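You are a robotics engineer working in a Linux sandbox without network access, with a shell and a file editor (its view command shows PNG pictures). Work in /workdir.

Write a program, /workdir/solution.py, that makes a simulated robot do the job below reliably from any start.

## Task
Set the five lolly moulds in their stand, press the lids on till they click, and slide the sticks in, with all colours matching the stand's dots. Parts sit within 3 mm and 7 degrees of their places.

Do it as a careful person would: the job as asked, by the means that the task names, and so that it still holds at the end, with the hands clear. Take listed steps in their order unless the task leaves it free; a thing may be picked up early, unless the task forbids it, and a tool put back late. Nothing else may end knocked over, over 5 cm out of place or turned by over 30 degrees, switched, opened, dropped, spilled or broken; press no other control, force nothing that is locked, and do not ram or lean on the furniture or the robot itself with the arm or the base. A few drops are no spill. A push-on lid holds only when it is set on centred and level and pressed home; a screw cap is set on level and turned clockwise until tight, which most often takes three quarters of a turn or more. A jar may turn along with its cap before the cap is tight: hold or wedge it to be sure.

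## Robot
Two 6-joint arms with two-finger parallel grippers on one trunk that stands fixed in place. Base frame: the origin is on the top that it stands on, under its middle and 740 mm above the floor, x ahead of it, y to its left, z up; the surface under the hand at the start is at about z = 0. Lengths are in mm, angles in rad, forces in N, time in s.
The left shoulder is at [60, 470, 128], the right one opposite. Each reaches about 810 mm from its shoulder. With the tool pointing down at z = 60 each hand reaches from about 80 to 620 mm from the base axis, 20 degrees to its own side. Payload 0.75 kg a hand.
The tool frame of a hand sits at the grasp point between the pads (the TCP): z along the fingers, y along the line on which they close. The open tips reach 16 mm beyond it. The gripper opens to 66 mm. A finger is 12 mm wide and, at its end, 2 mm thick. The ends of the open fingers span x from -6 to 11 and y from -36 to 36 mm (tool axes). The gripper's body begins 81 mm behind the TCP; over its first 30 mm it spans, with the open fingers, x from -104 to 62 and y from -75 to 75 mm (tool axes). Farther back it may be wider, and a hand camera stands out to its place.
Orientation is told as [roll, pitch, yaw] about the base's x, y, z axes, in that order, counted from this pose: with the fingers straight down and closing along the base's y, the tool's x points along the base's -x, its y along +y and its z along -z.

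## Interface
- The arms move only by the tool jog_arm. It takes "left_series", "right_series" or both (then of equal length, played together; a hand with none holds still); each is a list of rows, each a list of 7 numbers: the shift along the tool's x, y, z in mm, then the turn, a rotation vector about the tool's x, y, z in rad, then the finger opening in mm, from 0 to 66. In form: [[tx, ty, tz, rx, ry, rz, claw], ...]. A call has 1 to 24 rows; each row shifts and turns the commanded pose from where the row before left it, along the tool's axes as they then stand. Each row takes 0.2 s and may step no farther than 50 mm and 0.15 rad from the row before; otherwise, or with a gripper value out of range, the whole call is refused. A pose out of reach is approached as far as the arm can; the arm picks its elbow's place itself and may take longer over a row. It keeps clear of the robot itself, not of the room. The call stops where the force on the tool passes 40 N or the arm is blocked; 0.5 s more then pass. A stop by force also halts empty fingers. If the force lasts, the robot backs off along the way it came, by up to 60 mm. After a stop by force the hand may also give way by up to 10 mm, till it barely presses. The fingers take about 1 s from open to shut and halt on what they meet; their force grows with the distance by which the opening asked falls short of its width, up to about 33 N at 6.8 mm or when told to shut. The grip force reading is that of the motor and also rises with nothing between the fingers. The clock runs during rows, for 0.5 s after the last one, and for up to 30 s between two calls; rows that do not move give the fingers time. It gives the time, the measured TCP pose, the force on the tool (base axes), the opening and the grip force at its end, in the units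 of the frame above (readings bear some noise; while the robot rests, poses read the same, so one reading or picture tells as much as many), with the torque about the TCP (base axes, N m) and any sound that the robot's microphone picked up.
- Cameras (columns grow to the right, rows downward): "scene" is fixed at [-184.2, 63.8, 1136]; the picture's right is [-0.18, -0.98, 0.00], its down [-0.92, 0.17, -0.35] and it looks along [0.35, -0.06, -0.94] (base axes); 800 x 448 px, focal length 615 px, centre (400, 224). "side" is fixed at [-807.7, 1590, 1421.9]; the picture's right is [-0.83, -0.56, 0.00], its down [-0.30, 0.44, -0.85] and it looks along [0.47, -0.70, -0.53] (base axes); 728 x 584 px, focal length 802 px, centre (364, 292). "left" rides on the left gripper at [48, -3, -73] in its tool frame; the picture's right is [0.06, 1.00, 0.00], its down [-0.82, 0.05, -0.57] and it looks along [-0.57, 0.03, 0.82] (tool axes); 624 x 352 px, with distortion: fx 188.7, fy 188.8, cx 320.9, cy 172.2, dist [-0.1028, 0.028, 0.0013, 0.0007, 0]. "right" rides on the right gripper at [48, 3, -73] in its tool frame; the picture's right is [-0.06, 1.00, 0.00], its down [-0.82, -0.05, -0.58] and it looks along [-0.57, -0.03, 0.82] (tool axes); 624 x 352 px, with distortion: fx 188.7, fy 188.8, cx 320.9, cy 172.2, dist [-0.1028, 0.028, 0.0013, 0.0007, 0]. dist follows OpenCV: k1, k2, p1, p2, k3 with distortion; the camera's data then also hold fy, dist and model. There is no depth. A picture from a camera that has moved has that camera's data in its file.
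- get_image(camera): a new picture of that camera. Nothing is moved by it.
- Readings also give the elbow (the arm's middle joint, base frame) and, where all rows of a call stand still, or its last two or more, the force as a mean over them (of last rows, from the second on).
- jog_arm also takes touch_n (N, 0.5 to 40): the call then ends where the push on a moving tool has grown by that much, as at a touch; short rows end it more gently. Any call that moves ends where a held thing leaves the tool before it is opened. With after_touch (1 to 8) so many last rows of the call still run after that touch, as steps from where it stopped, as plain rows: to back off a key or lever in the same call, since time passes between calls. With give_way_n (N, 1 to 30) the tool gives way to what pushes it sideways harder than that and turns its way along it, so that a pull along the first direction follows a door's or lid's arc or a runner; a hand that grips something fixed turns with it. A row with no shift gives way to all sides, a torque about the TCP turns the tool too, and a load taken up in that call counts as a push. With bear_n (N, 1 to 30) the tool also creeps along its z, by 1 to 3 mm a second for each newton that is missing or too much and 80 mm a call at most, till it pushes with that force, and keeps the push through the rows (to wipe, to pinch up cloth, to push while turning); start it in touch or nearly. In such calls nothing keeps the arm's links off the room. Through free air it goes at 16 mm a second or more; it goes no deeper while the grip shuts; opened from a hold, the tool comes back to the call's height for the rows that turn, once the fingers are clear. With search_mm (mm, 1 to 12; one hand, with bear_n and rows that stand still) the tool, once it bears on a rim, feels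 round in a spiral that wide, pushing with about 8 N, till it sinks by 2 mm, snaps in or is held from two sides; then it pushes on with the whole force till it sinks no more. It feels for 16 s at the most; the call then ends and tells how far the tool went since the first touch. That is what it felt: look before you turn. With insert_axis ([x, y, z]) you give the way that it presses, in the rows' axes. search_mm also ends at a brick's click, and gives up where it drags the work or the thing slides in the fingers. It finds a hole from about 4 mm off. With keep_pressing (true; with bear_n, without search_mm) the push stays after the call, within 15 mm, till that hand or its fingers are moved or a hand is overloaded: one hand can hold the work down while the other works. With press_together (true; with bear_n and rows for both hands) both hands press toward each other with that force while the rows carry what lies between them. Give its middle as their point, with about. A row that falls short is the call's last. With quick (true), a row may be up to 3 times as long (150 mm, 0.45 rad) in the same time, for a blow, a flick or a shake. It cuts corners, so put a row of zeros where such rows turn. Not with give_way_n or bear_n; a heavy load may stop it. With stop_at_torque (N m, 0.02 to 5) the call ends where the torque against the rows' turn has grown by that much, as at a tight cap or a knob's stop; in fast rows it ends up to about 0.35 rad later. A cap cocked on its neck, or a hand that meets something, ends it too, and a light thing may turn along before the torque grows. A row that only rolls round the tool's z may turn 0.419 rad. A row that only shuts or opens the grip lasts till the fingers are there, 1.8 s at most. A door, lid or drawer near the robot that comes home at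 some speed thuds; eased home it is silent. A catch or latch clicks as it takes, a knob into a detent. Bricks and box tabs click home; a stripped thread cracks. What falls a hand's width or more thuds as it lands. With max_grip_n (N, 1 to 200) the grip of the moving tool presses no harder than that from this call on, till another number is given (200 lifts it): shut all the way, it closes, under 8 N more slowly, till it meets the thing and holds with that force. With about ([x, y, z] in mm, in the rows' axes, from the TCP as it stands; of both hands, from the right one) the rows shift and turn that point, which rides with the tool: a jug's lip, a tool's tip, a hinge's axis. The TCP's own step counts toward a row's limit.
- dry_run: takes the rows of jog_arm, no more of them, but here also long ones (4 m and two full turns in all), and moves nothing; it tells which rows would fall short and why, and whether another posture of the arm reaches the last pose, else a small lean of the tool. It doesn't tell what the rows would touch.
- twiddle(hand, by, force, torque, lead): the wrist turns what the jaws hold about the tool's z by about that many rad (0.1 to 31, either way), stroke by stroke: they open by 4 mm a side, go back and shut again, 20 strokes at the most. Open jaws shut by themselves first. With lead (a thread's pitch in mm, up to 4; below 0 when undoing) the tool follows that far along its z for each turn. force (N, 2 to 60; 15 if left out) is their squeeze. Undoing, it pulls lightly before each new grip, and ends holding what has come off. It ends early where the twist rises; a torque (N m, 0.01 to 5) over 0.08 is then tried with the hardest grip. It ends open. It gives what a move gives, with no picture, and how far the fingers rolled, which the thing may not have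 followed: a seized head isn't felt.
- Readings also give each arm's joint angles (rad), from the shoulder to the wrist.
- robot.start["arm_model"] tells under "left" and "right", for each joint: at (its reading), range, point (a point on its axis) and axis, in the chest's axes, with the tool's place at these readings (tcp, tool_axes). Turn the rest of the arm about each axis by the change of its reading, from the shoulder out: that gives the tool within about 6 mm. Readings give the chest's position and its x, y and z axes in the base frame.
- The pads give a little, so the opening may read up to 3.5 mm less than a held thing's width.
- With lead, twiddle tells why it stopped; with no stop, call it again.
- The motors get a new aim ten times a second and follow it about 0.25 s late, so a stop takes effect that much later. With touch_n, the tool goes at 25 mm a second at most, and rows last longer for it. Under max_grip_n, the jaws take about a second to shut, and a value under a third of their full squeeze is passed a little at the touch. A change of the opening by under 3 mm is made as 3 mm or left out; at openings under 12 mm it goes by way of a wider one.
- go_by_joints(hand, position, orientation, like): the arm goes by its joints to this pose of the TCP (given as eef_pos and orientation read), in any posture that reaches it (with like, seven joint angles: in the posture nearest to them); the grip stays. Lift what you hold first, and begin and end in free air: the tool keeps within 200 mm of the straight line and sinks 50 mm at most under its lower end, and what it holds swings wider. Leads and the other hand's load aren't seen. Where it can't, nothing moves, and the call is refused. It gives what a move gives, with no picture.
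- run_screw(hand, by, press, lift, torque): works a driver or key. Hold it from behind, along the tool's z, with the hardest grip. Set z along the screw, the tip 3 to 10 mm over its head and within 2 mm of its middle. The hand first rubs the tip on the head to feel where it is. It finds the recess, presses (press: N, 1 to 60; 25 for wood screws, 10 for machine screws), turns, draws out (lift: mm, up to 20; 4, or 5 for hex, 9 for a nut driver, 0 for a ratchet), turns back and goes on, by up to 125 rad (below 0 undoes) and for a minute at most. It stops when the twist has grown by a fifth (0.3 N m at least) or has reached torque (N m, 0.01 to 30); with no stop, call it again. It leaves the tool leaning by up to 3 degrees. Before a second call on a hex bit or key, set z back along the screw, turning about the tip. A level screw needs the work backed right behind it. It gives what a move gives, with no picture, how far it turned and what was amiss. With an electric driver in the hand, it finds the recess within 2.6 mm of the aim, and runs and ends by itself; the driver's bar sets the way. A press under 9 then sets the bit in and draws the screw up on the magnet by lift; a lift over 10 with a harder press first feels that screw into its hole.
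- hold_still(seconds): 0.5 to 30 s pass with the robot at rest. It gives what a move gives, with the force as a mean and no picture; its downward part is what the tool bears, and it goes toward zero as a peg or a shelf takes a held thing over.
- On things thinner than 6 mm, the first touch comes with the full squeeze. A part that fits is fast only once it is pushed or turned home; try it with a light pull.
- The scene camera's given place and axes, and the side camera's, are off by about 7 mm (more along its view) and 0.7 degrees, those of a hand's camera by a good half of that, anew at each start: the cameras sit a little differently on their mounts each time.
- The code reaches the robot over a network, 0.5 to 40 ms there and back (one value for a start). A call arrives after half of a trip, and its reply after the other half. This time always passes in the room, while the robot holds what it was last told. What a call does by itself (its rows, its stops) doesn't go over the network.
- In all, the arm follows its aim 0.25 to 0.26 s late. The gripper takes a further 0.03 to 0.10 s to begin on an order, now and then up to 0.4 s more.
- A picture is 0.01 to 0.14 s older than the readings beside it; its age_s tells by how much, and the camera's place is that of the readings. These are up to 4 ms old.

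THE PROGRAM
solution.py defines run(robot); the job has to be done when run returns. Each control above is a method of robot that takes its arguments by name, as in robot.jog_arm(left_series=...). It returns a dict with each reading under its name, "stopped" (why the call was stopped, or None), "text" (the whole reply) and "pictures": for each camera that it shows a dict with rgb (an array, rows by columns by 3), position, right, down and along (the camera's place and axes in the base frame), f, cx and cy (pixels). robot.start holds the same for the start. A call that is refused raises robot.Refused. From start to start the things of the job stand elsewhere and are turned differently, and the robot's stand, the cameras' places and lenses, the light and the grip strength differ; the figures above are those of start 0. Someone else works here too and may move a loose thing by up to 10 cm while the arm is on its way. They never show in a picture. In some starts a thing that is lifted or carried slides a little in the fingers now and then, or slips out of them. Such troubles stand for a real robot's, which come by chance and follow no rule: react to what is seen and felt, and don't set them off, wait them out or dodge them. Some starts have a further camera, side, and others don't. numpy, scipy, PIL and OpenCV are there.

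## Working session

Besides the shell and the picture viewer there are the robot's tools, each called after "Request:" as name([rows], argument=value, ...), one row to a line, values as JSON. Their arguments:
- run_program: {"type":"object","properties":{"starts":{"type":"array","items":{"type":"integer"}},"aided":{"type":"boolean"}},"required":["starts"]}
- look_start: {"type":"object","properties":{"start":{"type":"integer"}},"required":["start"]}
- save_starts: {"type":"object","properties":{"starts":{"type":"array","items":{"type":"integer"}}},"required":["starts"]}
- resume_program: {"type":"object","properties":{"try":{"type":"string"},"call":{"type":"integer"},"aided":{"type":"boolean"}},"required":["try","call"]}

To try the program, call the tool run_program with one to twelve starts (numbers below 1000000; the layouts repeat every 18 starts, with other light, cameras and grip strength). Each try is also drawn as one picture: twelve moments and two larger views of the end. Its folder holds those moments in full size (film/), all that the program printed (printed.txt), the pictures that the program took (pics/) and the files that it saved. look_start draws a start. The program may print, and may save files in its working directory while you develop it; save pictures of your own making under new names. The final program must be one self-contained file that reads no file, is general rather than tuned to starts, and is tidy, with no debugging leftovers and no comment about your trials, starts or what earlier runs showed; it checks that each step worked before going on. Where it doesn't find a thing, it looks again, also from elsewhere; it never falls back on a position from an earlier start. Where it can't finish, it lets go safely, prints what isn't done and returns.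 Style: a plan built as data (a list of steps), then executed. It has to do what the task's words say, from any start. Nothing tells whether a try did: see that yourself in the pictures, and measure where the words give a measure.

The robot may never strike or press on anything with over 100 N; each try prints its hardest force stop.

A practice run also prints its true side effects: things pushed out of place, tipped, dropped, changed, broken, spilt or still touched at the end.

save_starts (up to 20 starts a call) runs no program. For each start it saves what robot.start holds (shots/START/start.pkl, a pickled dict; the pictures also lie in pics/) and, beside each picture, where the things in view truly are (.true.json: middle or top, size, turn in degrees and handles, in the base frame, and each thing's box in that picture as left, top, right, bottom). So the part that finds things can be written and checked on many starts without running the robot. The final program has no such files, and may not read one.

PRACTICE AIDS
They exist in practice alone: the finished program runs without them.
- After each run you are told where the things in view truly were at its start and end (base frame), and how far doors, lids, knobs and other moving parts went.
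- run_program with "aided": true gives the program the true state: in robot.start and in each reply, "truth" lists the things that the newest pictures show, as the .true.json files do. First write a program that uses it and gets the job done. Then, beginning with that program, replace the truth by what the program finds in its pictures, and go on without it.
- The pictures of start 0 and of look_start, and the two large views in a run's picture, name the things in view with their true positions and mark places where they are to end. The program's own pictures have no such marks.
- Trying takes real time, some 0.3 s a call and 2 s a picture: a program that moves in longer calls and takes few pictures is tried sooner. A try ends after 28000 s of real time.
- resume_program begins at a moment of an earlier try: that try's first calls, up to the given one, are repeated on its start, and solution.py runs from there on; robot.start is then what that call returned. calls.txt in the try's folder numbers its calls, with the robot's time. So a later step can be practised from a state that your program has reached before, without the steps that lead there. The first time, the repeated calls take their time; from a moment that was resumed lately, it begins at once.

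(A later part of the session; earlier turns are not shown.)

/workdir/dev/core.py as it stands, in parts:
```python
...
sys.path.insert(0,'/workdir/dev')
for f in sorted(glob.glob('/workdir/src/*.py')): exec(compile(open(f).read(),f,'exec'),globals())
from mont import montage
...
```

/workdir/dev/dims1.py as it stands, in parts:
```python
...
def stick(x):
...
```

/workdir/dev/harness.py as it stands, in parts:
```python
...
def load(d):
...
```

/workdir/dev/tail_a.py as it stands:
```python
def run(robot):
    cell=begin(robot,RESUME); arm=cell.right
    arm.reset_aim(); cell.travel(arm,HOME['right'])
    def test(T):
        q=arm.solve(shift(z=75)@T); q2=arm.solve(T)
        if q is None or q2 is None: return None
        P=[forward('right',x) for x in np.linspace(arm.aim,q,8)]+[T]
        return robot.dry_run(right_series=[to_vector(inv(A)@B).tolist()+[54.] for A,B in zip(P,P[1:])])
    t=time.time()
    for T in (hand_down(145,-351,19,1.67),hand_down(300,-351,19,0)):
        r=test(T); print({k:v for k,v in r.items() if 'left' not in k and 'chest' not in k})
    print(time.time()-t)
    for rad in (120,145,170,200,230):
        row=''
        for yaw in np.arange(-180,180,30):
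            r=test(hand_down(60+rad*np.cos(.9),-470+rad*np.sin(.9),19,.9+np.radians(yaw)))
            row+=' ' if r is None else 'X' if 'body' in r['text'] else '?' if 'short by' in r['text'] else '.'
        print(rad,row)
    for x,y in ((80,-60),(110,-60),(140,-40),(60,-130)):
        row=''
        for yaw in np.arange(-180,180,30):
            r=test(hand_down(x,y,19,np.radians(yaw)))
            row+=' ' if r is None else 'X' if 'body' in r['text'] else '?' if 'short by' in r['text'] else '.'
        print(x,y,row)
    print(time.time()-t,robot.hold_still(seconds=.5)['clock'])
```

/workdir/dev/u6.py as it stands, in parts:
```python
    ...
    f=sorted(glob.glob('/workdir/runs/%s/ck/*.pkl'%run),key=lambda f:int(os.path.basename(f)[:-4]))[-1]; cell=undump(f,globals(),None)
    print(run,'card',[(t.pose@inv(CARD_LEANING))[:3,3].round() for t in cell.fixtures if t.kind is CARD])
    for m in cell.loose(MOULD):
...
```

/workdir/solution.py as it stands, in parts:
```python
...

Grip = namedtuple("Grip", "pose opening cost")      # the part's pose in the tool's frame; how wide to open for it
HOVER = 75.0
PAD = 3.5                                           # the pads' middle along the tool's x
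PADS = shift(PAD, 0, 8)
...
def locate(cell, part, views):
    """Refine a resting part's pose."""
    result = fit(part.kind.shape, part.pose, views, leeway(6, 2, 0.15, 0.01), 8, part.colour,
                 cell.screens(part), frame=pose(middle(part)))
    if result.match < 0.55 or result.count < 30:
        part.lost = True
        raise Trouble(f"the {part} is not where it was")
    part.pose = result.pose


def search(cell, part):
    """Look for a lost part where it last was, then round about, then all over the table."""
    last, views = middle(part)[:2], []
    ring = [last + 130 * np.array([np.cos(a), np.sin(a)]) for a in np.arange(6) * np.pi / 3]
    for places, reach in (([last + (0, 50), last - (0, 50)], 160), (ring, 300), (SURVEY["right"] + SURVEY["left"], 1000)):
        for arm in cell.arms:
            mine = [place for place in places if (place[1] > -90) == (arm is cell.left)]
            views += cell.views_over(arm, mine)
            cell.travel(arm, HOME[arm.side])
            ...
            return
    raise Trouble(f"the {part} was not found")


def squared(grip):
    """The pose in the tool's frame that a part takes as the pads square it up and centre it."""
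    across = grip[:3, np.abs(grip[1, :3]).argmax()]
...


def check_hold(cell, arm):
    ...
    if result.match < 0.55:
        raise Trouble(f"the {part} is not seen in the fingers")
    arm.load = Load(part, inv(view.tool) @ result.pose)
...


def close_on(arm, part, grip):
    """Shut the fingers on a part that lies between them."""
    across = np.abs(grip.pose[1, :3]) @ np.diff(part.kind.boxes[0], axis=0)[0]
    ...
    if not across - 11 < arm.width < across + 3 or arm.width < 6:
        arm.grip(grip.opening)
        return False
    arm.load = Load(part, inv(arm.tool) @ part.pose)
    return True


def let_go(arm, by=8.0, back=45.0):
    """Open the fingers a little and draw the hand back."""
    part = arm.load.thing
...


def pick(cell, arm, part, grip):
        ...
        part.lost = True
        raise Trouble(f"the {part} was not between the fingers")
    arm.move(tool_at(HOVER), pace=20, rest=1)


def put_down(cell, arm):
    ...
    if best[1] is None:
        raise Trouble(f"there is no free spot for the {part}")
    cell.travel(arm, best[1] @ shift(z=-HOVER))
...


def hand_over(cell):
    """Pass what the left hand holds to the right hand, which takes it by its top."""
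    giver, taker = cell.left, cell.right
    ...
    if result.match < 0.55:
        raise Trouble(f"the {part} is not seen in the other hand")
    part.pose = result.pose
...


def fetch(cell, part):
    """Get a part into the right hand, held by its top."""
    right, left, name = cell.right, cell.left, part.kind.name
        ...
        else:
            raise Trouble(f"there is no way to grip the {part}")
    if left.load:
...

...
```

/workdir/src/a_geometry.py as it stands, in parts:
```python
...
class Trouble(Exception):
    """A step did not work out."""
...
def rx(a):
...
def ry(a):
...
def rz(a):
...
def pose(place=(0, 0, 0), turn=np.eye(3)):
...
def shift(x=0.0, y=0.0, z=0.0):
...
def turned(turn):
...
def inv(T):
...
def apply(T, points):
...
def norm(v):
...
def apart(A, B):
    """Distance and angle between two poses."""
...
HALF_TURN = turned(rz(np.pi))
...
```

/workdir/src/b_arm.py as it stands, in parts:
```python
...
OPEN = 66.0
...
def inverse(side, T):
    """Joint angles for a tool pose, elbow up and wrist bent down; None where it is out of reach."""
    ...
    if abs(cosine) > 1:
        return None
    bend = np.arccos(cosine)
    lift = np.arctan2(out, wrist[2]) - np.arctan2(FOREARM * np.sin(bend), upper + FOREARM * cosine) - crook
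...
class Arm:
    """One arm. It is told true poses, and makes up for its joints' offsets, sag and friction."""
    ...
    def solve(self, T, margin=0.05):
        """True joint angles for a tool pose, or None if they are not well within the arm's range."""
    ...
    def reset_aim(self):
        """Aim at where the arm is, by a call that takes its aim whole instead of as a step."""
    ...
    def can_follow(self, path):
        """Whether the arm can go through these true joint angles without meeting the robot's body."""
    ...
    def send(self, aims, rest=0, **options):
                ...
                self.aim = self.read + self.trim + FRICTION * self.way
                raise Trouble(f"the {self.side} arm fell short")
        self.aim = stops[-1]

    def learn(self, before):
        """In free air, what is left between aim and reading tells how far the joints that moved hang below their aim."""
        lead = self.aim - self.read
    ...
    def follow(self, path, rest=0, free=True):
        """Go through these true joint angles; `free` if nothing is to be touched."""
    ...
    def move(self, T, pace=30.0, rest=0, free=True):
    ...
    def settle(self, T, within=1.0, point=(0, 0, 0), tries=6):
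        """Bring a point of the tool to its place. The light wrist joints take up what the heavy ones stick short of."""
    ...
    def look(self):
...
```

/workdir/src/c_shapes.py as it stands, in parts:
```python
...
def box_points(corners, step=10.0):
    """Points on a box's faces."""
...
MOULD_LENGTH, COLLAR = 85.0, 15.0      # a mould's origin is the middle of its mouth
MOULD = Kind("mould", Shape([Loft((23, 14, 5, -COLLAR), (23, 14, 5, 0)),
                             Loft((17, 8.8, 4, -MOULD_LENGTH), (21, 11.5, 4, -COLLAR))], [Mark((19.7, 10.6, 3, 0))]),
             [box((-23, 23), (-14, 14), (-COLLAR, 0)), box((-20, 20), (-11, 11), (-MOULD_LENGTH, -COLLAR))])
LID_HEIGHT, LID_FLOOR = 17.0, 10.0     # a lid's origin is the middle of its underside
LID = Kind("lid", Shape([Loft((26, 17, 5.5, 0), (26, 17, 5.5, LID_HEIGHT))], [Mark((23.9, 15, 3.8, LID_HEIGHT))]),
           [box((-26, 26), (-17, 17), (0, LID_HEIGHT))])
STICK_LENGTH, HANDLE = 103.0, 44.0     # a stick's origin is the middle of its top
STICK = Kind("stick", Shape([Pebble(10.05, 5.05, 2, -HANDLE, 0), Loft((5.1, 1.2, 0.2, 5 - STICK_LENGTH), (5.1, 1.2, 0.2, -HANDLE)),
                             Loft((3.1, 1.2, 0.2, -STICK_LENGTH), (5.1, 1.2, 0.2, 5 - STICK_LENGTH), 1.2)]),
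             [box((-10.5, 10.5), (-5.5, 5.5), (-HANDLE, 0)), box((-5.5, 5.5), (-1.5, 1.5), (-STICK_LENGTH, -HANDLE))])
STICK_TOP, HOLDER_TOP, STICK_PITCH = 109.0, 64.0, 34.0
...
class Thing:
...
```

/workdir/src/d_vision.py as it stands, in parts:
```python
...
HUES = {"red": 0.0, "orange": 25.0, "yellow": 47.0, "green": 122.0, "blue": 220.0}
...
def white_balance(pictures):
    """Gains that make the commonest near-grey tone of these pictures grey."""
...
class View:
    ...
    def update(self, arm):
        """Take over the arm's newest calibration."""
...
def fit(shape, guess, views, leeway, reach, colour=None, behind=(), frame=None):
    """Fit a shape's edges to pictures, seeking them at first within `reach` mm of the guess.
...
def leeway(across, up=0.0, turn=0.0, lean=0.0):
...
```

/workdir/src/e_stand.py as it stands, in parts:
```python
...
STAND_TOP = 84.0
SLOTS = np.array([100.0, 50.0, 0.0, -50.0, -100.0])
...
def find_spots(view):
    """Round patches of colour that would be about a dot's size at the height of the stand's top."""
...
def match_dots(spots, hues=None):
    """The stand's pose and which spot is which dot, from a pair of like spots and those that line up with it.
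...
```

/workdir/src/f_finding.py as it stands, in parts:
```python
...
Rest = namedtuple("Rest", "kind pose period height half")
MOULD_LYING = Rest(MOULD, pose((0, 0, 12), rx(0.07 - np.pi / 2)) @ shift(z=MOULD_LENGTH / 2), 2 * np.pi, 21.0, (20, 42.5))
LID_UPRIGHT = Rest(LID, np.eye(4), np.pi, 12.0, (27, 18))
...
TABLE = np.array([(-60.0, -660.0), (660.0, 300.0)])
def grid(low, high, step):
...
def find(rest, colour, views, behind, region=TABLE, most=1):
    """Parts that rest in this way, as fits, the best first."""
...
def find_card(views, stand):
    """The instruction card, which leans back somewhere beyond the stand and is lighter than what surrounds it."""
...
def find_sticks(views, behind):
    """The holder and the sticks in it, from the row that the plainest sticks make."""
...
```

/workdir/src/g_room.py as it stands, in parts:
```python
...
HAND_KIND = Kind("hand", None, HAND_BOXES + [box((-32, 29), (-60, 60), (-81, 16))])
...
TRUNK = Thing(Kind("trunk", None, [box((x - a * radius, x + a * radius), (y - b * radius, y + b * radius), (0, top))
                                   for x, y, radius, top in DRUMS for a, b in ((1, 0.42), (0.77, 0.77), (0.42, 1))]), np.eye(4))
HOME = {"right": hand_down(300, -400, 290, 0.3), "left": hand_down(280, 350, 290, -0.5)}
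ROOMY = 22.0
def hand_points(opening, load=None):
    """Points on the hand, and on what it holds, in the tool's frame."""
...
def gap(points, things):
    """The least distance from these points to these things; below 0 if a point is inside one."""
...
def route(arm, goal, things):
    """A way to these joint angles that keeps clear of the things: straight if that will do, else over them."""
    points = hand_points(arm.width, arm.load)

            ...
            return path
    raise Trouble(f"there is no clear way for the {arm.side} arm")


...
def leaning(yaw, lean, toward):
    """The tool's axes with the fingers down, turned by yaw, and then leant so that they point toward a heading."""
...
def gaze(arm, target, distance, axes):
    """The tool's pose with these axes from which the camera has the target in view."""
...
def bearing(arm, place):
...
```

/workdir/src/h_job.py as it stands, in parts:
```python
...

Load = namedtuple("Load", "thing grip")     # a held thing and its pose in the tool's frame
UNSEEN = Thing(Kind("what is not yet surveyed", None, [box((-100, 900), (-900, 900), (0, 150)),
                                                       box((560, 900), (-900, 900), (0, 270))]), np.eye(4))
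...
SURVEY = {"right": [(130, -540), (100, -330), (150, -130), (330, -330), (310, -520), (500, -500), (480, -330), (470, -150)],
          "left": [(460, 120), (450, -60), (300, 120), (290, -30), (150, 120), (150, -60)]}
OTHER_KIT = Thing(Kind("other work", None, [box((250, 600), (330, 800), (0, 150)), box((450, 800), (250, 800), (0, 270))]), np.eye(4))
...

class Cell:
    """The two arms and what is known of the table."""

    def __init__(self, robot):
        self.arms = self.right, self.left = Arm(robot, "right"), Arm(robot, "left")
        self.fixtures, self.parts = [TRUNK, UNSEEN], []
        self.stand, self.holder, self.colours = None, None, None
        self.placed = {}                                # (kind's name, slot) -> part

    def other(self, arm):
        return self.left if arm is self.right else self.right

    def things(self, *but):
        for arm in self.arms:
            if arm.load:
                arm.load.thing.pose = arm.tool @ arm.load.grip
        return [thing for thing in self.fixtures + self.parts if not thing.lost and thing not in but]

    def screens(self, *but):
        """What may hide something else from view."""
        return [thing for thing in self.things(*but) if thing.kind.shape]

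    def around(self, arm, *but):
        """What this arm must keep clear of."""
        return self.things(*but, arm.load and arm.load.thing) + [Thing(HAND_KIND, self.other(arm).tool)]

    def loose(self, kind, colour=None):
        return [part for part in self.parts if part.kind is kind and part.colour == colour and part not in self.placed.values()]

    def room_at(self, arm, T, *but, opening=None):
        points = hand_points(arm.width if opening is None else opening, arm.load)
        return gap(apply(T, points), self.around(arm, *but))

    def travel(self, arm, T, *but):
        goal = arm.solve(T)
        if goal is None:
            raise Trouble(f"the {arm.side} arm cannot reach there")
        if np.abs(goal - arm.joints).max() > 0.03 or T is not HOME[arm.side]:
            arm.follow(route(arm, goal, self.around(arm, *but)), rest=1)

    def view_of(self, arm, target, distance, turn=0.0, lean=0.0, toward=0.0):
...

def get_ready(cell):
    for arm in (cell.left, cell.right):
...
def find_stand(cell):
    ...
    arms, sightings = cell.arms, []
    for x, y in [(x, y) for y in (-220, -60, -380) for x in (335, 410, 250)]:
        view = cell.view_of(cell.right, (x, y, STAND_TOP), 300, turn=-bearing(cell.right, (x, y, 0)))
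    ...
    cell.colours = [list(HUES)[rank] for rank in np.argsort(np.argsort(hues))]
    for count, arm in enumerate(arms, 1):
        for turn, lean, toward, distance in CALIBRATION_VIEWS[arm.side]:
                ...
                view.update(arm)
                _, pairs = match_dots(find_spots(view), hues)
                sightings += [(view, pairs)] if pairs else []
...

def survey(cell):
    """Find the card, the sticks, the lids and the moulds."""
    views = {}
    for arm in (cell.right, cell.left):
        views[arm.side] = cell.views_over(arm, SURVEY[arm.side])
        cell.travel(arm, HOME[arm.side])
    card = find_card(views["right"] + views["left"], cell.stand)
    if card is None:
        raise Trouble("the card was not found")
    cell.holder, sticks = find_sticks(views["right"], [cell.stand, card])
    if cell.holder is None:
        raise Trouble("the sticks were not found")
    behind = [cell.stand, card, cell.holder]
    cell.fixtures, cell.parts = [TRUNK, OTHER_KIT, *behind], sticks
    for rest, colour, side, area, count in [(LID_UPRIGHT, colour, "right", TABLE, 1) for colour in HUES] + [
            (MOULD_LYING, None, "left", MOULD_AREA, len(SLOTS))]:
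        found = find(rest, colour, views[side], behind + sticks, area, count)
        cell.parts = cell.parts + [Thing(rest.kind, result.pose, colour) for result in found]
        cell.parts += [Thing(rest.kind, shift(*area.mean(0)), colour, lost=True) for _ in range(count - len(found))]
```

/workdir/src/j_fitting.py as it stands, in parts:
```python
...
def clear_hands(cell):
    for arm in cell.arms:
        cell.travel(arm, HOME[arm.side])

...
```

```bash
cd /workdir && cat > dev/ed.py <<'E'
def sub(f,a,b,n=1):
    s=open('/workdir/src/'+f+'.py').read(); assert s.count(a)>=1,(f,a); open('/workdir/src/'+f+'.py','w').write(s.replace(a,b) if n==0 else s.replace(a,b,n))
def between(f,a,b,new):
    s=open('/workdir/src/'+f+'.py').read(); i=s.index(a); j=s.index(b,i) if b else len(s); open('/workdir/src/'+f+'.py','w').write(s[:i]+new+s[j:])
E
python3 - <<'E'
exec(open('/workdir/dev/ed.py').read())
sub('b_arm','''                raise Trouble(f"the {self.side} arm fell short")
        self.aim = stops[-1]
''','''                raise Trouble(f"the {self.side} arm fell short")
        self.aim = stops[-1]
        if self.load and self.width < 5:
            raise Trouble(f"the {self.load.thing} left the fingers")
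''')
sub('g_room','''    raise Trouble(f"there is no clear way for the {arm.side} arm")
''','''    return None
''')
sub('g_room','''straight if that will do, else over them."""
    points = hand_points(arm.width, arm.load)''','''straight if that will do, else over them, else None."""
    points = hand_points(max(arm.width, arm.opening), arm.load)''')

between('f_finding','MOULD_LYING =','CARD_LEANING','''QUARTER_TURN = turned(rz(np.pi / 2))
MOULD_LYING = Rest(MOULD, pose((0, 0, 12), rx(0.07 - np.pi / 2)) @ shift(z=MOULD_LENGTH / 2), 2 * np.pi, 21.0, (20, 42.5))
LID_UPRIGHT = Rest(LID, np.eye(4), np.pi, 12.0, (27, 18))
STICK_STANDING = Rest(STICK, shift(z=STICK_TOP), np.pi, 97.0, (12, 7))
RESTS = [MOULD_LYING, LID_UPRIGHT, STICK_STANDING,
         Rest(MOULD, pose((0, 0, 20.6), rx(0.085 - np.pi / 2)) @ shift(z=MOULD_LENGTH / 2) @ QUARTER_TURN, 2 * np.pi, 34.0, (13, 42.5)),
         Rest(MOULD, shift(z=MOULD_LENGTH), np.pi, 80.0, (23, 14)),
         Rest(LID, pose((0, 0, LID_HEIGHT), rx(np.pi)), np.pi, 12.0, (27, 18)),
         Rest(LID, pose((0, 0, 17), rx(-np.pi / 2)) @ shift(z=-LID_HEIGHT / 2), 2 * np.pi, 26.0, (27, 11)),
         Rest(STICK, pose((0, 0, 5), rx(-np.pi / 2)) @ shift(z=HANDLE / 2), 2 * np.pi, 8.0, (10, 22)),
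         Rest(STICK, pose((0, 0, 10), rx(-np.pi / 2)) @ shift(z=HANDLE / 2) @ QUARTER_TURN, 2 * np.pi, 16.0, (6, 22))]
''')

between('h_job','class Cell:','def get_ready','''class Cell:
    """The two arms and what is known of the table."""

    def __init__(self, robot):
        self.arms = self.right, self.left = Arm(robot, "right"), Arm(robot, "left")
        self.fixtures, self.parts = [TRUNK, UNSEEN], []
        self.stand, self.hues, self.colours = None, None, None      # with the hue and the colour of each slot
        self.holder, self.holes = None, {}                          # stick -> its pose in the holder
        self.placed = {}                                            # (kind's name, slot) -> part
        self.chance = np.random.default_rng(0)

    def other(self, arm):
        return self.left if arm is self.right else self.right

    def things(self, *but):
        for arm in self.arms:
            if arm.load:
                arm.load.thing.pose = arm.tool @ arm.load.grip
        return [thing for thing in self.fixtures + self.parts if not thing.lost and thing not in but]

    def screens(self, *but):
        """What may hide something else from view."""
        return [thing for thing in self.things(*but) if thing.kind.shape]

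    def around(self, arm):
        """What this arm must keep clear of."""
        return self.things(arm.load and arm.load.thing) + [Thing(HAND_KIND, self.other(arm).tool)]

    def loose(self, kind, colour=None):
        return [part for part in self.parts if part.kind is kind and part.colour == colour and part not in self.placed.values()]

    def way_to(self, arm, T):
        goal = arm.solve(T)
        return None if goal is None else route(arm, goal, self.around(arm))

    def travel(self, arm, T):
        way = self.way_to(arm, T)
        if way is None:
            raise Trouble(f"the {arm.side} arm has no clear way there")
        arm.follow(way, rest=1)

    def park(self, arm):
        if apart(arm.tool, HOME[arm.side])[0] > 25:
            self.travel(arm, HOME[arm.side])

    def view_of(self, arm, target, distance, turn=0.0, lean=0.0, toward=0.0):
        """Look at a place as asked, or else from farther off or more aslant, as reach and room allow."""
        ahead, points = bearing(arm, target), hand_points(arm.width, arm.load)
        choices = product(np.arange(-0.6, 0.9, 0.1), range(-60, 150, 20))
        for slant, back in sorted(choices, key=lambda choice: abs(choice[0]) + abs(choice[1]) / 400):
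            T = gaze(arm, target, distance + back, rz(ahead) @ ry(-slant) @ leaning(turn, lean, toward))
            if arm.solve(T, margin=0.12) is not None and gap(apply(T, points), self.around(arm)) > ROOMY:
                if way := self.way_to(arm, T):
                    arm.follow(way, rest=1)
                    return arm.look()
        return None

    def views_over(self, arm, places, distance=330, height=10):
        """Views from above, each from a little elsewhere than any before it."""
        targets = [(*(place + self.chance.uniform(-15, 15, 2)), height) for place in np.reshape(places, (-1, 2))]
        views = [self.view_of(arm, target, distance, turn=-bearing(arm, target)) for target in targets]
        return [view for view in views if view]


''')
sub('h_job','''        arm.reset_aim()
        cell.travel(arm, HOME[arm.side])''','''        arm.reset_aim()
        cell.park(arm)''')
between('h_job','    for x, y in [(x, y) for y in (-220','    for count, arm in','''    for y, x in product((-220, -60, -380), (335, 410, 250)):
        for view in cell.views_over(cell.right, (x, y), 300, STAND_TOP):
            cell.right.white = white_balance([view.raw])
            view.update(cell.right)
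            place, pairs = match_dots(find_spots(view))
            sightings += [(view, pairs)] if pairs else []
        if sightings:
            break
    else:
        raise Trouble("the stand was not found")
    cell.hues = np.array([np.mean([spot.hue for dot, spot in pairs.items() if dot // 2 == slot]) for slot in range(len(SLOTS))])
    cell.colours = [list(HUES)[rank] for rank in np.argsort(np.argsort(cell.hues))]
''')
sub('h_job','match_dots(find_spots(view), hues)','match_dots(find_spots(view), cell.hues)')
sub('h_job','cell.travel(arm, HOME[arm.side])','cell.park(arm)',0)
between('h_job','def survey(cell)','    for rest, colour, side, area, count','''def survey(cell):
    """Find the card, the sticks, the lids and the moulds."""
    views = {"right": [], "left": []}
    for _ in range(2):
        for arm in cell.arms:
            views[arm.side] += cell.views_over(arm, SURVEY[arm.side])
            cell.park(arm)
        card = find_card(views["right"] + views["left"], cell.stand)
        behind = [cell.stand, card] if card else [cell.stand]
        cell.holder, sticks = find_sticks(views["right"], behind)
        if card and sticks:
            break
    if not sticks:
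        raise Trouble("the sticks were not found")
    behind.append(cell.holder)
    cell.fixtures, cell.parts = [TRUNK, OTHER_KIT, *behind], sticks
    cell.holes = {stick: inv(cell.holder.pose) @ stick.pose for stick in sticks}
''')
E
cat > src/i_handling.py <<'E'


# ---------------------------------------------------------------- seeking a lost part

def middle(kind, T):
    return apply(T, (0, 0, -MOULD_LENGTH / 2) if kind is MOULD else kind.boxes[0].mean(0))


def nearer_arm(cell, place):
    return cell.left if place[1] > -90 else cell.right


def sightings(cell, part, views, area):
    """Fits of the part in these views, in any of its rests, on the table or on a top; the best first."""
    levels = [(0.0, area), (HOLDER_TOP, cell.holder), (STAND_TOP, cell.stand)]
    levels += [(level, cell.stand) for name, level in (("mould", 99.0), ("lid", 111.5)) if any(key[0] == name for key in cell.placed)]
    found = []
    for level, support in levels:
        if level:
            corners = apply(support.pose, box_points(support.kind.boxes[0], 300))[:, :2]
            support = np.clip([corners.min(0), corners.max(0)], *area)
        for rest in RESTS:
            if rest.kind is part.kind and np.diff(support, axis=0).min() > 10 and not (level and rest is STICK_STANDING):
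                raised_rest = rest._replace(pose=shift(z=level) @ rest.pose, height=rest.height + level) if level else rest
                found += find(raised_rest, part.colour, views, cell.screens(), support + np.array([[-30], [30]]), 2)
    free = [result for result in found if gap(middle(part.kind, result.pose)[None], cell.things(cell.holder)) > 0]
    return sorted(free, key=lambda result: -result.match)


def look_closely(cell, part, place):
    """The part's pose, if it is plainly seen about this place from near by."""
    arm = nearer_arm(cell, place)
    cell.park(cell.other(arm))
    turn = -bearing(arm, place)
    views = [cell.view_of(arm, place + (0, aside, 0), 190, turn + twist) for aside, twist in ((-70, 0), (70, 0), (0, 1.2))]
    views = [view for view in views if view]
    fits = [fit(part.kind.shape, guess.pose, views, leeway(4, 5, 0.1, 0.15), 10, part.colour, cell.screens(),
                frame=pose(middle(part.kind, guess.pose)))
            for guess in sightings(cell, part, views, np.array([place[:2] - 25, place[:2] + 25]))[:6]] if views else []
    best = max(fits, key=lambda result: result.match, default=None)
    return best.pose if best and best.match > 0.65 else None


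def search(cell, part):
    """Look for a lost part where it last was, then round about, then all over the table."""
    last, views, tried = middle(part.kind, part.pose)[:2], [], []
    ring = [last + 130 * np.array([np.cos(a), np.sin(a)]) for a in np.arange(6) * np.pi / 3]
    for places, reach in (([last + (0, 50), last - (0, 50)], 200), (ring, 300), (SURVEY["right"] + SURVEY["left"], 1000)):
        for arm in cell.arms:
            if mine := [place for place in places if nearer_arm(cell, place) is arm]:
                cell.park(cell.other(arm))
                views += cell.views_over(arm, mine)
        for guess in sightings(cell, part, views, np.clip([last - reach, last + reach], *TABLE))[:5]:
            place = middle(part.kind, guess.pose)
            if all(norm(place - other) > 25 for other in tried):
                tried.append(place)
                T = look_closely(cell, part, place)
                if T is not None:
                    part.pose, part.lost = T, False
                    return
    raise Trouble(f"the {part} was not found")


# ---------------------------------------------------------------- picking up and handing over

Grip = namedtuple("Grip", "pose opening cost")      # the part's pose in the tool's frame; how wide to open for it
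HOVER = 75.0
PAD = 3.5                                           # the pads' middle along the tool's x
PADS = shift(PAD, 0, 8)
FIRM, GENTLE = 18.0, 10.0                           # the squeeze for fitting a part and for passing it on
FROM_TOP, FROM_BELOW, FROM_SIDE = np.diag([1.0, -1.0, -1.0]), np.eye(3), np.array([[0, 0, 1], [1, 0, 0], [0, 1, 0]])
MEETINGS = [pose((260, 50, 165), leaning(*np.radians([120, 45, 30]))),       # where the right hand takes over
            pose((260, 0, 150), leaning(*np.radians([90, 90, 90])))]


def grips(axes, quarter, depth, along, openings, most_tilt=0.0, most_lean=0.0):
    """Grips with the part's origin at this depth and this far along the tool's x, the first opening the best.

    The hand may also be tilted about the line on which it closes, and leant along that line.
    """
    tilts, leans = np.unique(np.linspace(-most_tilt, most_tilt, 7)), np.unique(np.linspace(-most_lean, most_lean, 5))
    found = [Grip(shift(PAD, 0, depth + 6 * abs(tilt) + 0.4 * opening * abs(lean)) @ turned(rx(lean) @ ry(tilt))
                  @ pose((along, 0, 0), axes @ rz(turn * np.pi / 2)), opening, 20 * abs(tilt) + 30 * abs(lean) + 2.5 * rank)
             for turn, tilt, lean, (rank, opening) in product((quarter, quarter + 2), tilts, leans, enumerate(openings))]
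    about = PADS @ HALF_TURN @ inv(PADS)
    return found + [grip._replace(pose=about @ grip.pose) for grip in found if axes is FROM_SIDE]


GRIPS = {"mould": grips(FROM_TOP, 0, 1, 0, (48, 38)) + grips(FROM_TOP, 1, 1, 0, (OPEN,))
         + grips(FROM_SIDE, 0, 8, 50, (OPEN, 55, 47), 0.3, 0.2) + grips(FROM_SIDE, 1, 5, 50, (48, 32), 0.3, 0.2),
         "lid": grips(FROM_TOP, 0, 19, 0, (54, 44), 0.45, 0.2) + grips(FROM_TOP, 1, 19, 0, (OPEN, 61), 0.45, 0.16)
         + grips(FROM_BELOW, 0, 2, 0, (54, 44), 0.45) + grips(FROM_BELOW, 1, 2, 0, (OPEN, 61), 0.45)
         + grips(FROM_SIDE, 0, 8, -LID_HEIGHT / 2, (OPEN, 61), 0.3),
         "stick": grips(FROM_TOP, 0, -4, 0, (24, 19)) + grips(FROM_TOP, 1, -4, 0, (38,))
         + grips(FROM_SIDE, 0, 12.5, 36, (40, 28), 0.3, 0.1) + grips(FROM_SIDE, 1, 8, 36, (30, 20), 0.3, 0.2)}


def across(grip):
    """Which of the part's axes the fingers close along."""
    return np.abs(grip[1, :3]).argmax()


def squared(grip):
    """The pose in the tool's frame that a part takes as the pads square it up and centre it."""
    axis = grip[:3, across(grip)]
    grip = PADS @ turned(Rotation.from_rotvec(np.cross(axis * np.sign(axis[1]), (0, 1, 0))).as_matrix()) @ inv(PADS) @ grip
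    return shift(y=-grip[1, 3]) @ grip


def serves(arm, grip):
    """Whether the right hand can fit a part that it holds like this, or the left hand can pass it on."""
    up = grip[:3, 2]
    return up[2] < -0.7 if arm.side == "right" else max(up[0], up[2]) > 0.7


def rank_grips(cell, part):
    """The grips from above that a hand can reach, as (merit, arm, grip), the roomiest and plainest first."""
    ranked, things = [], cell.things(part)
    for grip in GRIPS[part.kind.name]:
        T = part.pose @ inv(grip.pose)
        poses = [T, T @ shift(z=-HOVER / 2), T @ shift(z=-HOVER), shift(z=HOVER) @ T]
        arms = [arm for arm in cell.arms if T[2, 2] < -0.75 and all(arm.solve(at, 0.1) is not None for at in poses)]
        if arms:
            points = hand_points(grip.opening)
            room = min(gap(apply(at, points), things) for at in poses[:3])
            for arm in arms if room > 1.5 else ():
                q = arm.solve(T)
                cost = grip.cost + 0.3 * abs(q[5] - q[0]) + 0.5 * across(grip.pose) * -1 + 9 * (not serves(arm, grip.pose))
                ranked.append((min(room, 12) - cost, arm, grip))
    return sorted(ranked, key=lambda entry: -entry[0])


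def choose_grip(cell, part):
    for _, arm, grip in rank_grips(cell, part)[:150]:
        cell.park(cell.other(arm))
        T = part.pose @ inv(grip.pose)
        way = cell.way_to(arm, T @ shift(z=-HOVER))
        if way is not None and arm.can_follow(way + [inverse(arm.side, T), inverse(arm.side, T @ shift(z=6))]):
            return arm, grip
    raise Trouble(f"there is no way to grip the {part}")


def locate(cell, part, view, within):
    """Refine a resting part's pose."""
    result = fit(part.kind.shape, part.pose, [view], leeway(within / 2, 2, within / 100, 0.01), within, part.colour,
                 cell.screens(part), frame=pose(middle(part.kind, part.pose)))
    if result.match < 0.58 or result.count < 30:
        part.lost = True
        raise Trouble(f"the {part} is not where it was")
    part.pose = result.pose


def measure_hold(arm, view):
    """Measure how the held part sits in the fingers, where it may have slid or swung. Tells whether it was seen."""
    part, fits = arm.load.thing, []
    for swing_by, slide in product((0, -0.25, 0.25, -0.5, 0.5), (0, 10)):
        guess = view.tool @ PADS @ pose((0, 0, slide), ry(swing_by)) @ inv(PADS) @ squared(arm.load.grip)
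        fits.append(fit(part.kind.shape, guess, [view], [4, 1.5, 4, 0.015, 0.12, 0.015], 12, part.colour, frame=view.tool @ PADS))
        if fits[0].match > 0.78:
            break
    best = max(fits, key=lambda result: result.match + 0.04 * (result is fits[0]))
    if best.match > 0.55:
        arm.load = Load(part, inv(view.tool) @ best.pose)
    return best.match > 0.55


def close_on(arm, part, grip, squeeze):
    """Shut the fingers on a part that lies between them."""
    size = np.diff(part.kind.boxes[0], axis=0)[0, across(grip.pose)]
    arm.grip(0, max_grip_n=squeeze)
    if not max(size - 11, 6) < arm.width < size + 3:
        arm.grip(grip.opening)
        part.lost = True
        raise Trouble(f"the {part} was not between the fingers")
    arm.load = Load(part, squared(inv(arm.tool) @ part.pose))


def let_go(arm, by=8.0, back=45.0):
    """Open the fingers a little and draw the hand back."""
    part = arm.load.thing
    part.pose, arm.load = arm.tool @ arm.load.grip, None
    arm.grip(min(arm.width + by, OPEN))
    arm.move(arm.tool @ shift(z=-back), pace=20, rest=1)


def pick(cell, part):
    arm, grip = choose_grip(cell, part)
    tool_at = lambda back: part.pose @ inv(grip.pose) @ shift(z=-back)
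    arm.opening = grip.opening
    cell.travel(arm, tool_at(HOVER))
    for within, back in ((20, 36), (10, 1)):
        locate(cell, part, arm.look(), within)
        arm.move(tool_at(back), pace=18, rest=1)
    arm.settle(tool_at(0), 1.5)
    close_on(arm, part, grip, FIRM if arm is cell.right and serves(arm, grip.pose) else GENTLE)
    arm.move(shift(z=HOVER) @ tool_at(0), pace=20, rest=1)


def put_down(cell, arm):
    """Set the held part on a free spot of the table that both hands reach."""
    cell.park(cell.other(arm))
    measure_hold(arm, arm.look())
    part, points, choices = arm.load.thing, hand_points(OPEN, arm.load), []
    for rest, twin, yaw in product(RESTS, (np.eye(4), HALF_TURN), np.radians([0, 30, -30, 90, -90, 180])):
        T = turned(rz(yaw)) @ rest.pose @ twin @ inv(arm.load.grip)
        for spot in grid((140, -40), (340, 60), 33).reshape(-1, 3) if rest.kind is part.kind and T[2, 2] < -0.8 else ():
            there = pose(spot) @ T
            if all(arm.solve(at, 0.1) is not None for at in (there, there @ shift(z=-HOVER), shift(z=HOVER) @ there)):
                room = gap(apply(there, points), cell.things(part))
                choices += [(min(room, 40) - 5 * abs(yaw) - norm(spot - (240, 0, 0)) / 30, there)] if room > 8 else []
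    if not choices:
        raise Trouble(f"there is no free spot for the {part}")
    there = max(choices, key=lambda choice: choice[0])[1]
    cell.travel(arm, shift(z=HOVER) @ there)
    arm.move(shift(z=22) @ there, pace=18, rest=1)
    grip = arm.load.grip
    measure_hold(arm, arm.look())
    arm.move(shift(z=-1) @ there @ grip @ inv(arm.load.grip), pace=8, rest=1, free=False)
    let_go(arm, 12, HOVER)


def plan_meeting(cell):
    """How the right hand is to grip what the left one holds, and the left hand's pose for that."""
    giver, held = cell.left, cell.left.load
    choices = [(grip, meeting @ grip.pose @ inv(held.grip)) for meeting in MEETINGS for grip in GRIPS[held.thing.kind.name]
               if grip.cost < 0.1 and serves(cell.right, grip.pose) and across(grip.pose) != across(held.grip)]
    for grip, T in sorted(choices, key=lambda choice: choice[1][2, 2] + choice[1][1, 2]):
        if giver.solve(T @ shift(z=-70), 0.1) is not None and cell.way_to(giver, T) is not None:
            return grip, T
    raise Trouble(f"the {held.thing} cannot be passed on")


def hand_over(cell):
    """Pass what the left hand holds to the right hand, which takes it by its top."""
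    giver, taker, part = cell.left, cell.right, cell.left.load.thing
    cell.park(taker)
    grip, T = plan_meeting(cell)
    cell.travel(giver, T)
    if not measure_hold(giver, giver.look()):
        raise Trouble(f"the {part} is not seen in the fingers")
    tool_at = lambda back: giver.tool @ giver.load.grip @ inv(grip.pose) @ shift(z=-back)
    taker.opening = grip.opening
    cell.travel(taker, tool_at(80))
    taker.move(tool_at(max(34, 54 - grip.pose[2, 3]) - 18 * (part.kind is not LID)), pace=20, rest=1)
    result = fit(part.kind.shape, giver.tool @ giver.load.grip, [taker.look()], leeway(5, 5, 0.02, 0.03), 16, part.colour)
    if result.match < 0.6:
        raise Trouble(f"the {part} is not seen in the other hand")
    part.pose = result.pose
    taker.move(result.pose @ inv(grip.pose) @ shift(z=-24), pace=15)
    taker.move(result.pose @ inv(grip.pose), pace=15, rest=1)
    taker.settle(result.pose @ inv(grip.pose), 1.5)
    close_on(taker, part, grip, FIRM)
    let_go(giver, 20, 70)
    cell.park(giver)


def fetch(cell, part):
    """Get a part into the right hand, held by its top."""
    if part.lost:
        search(cell, part)
    for _ in range(8):
        arm = next((arm for arm in cell.arms if arm.load), None)
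        if arm is None:
            pick(cell, part)
        elif not serves(arm, arm.load.grip):
            put_down(cell, arm)
        elif arm is cell.left:
            hand_over(cell)
        else:
            return
    raise Trouble(f"the {part} could not be brought into the right hand")
E
python3 - <<'E'
exec(open('/workdir/dev/ed.py').read())
sub('i_handling',"taker.move(tool_at(max(34, 54 - grip.pose[2, 3]) - 18 * (part.kind is not LID)), pace=20, rest=1)","taker.move(tool_at(36), pace=20, rest=1)")
sub('i_handling'," + 0.5 * across(grip.pose) * -1 + 9"," + 1.5 * (across(grip.pose) == 0) + 9")
sub('i_handling','''        arm.grip(grip.opening)
        part.lost = True
        raise Trouble(f"the {part} was not between the fingers")
    arm.load = Load(part, squared(inv(arm.tool) @ part.pose))
''','''        arm.grip(grip.opening)
        raise Trouble(f"the {part} was not between the fingers")
    arm.load = Load(part, squared(inv(arm.tool) @ part.pose))
''')
E
```

```text
(no output)
```

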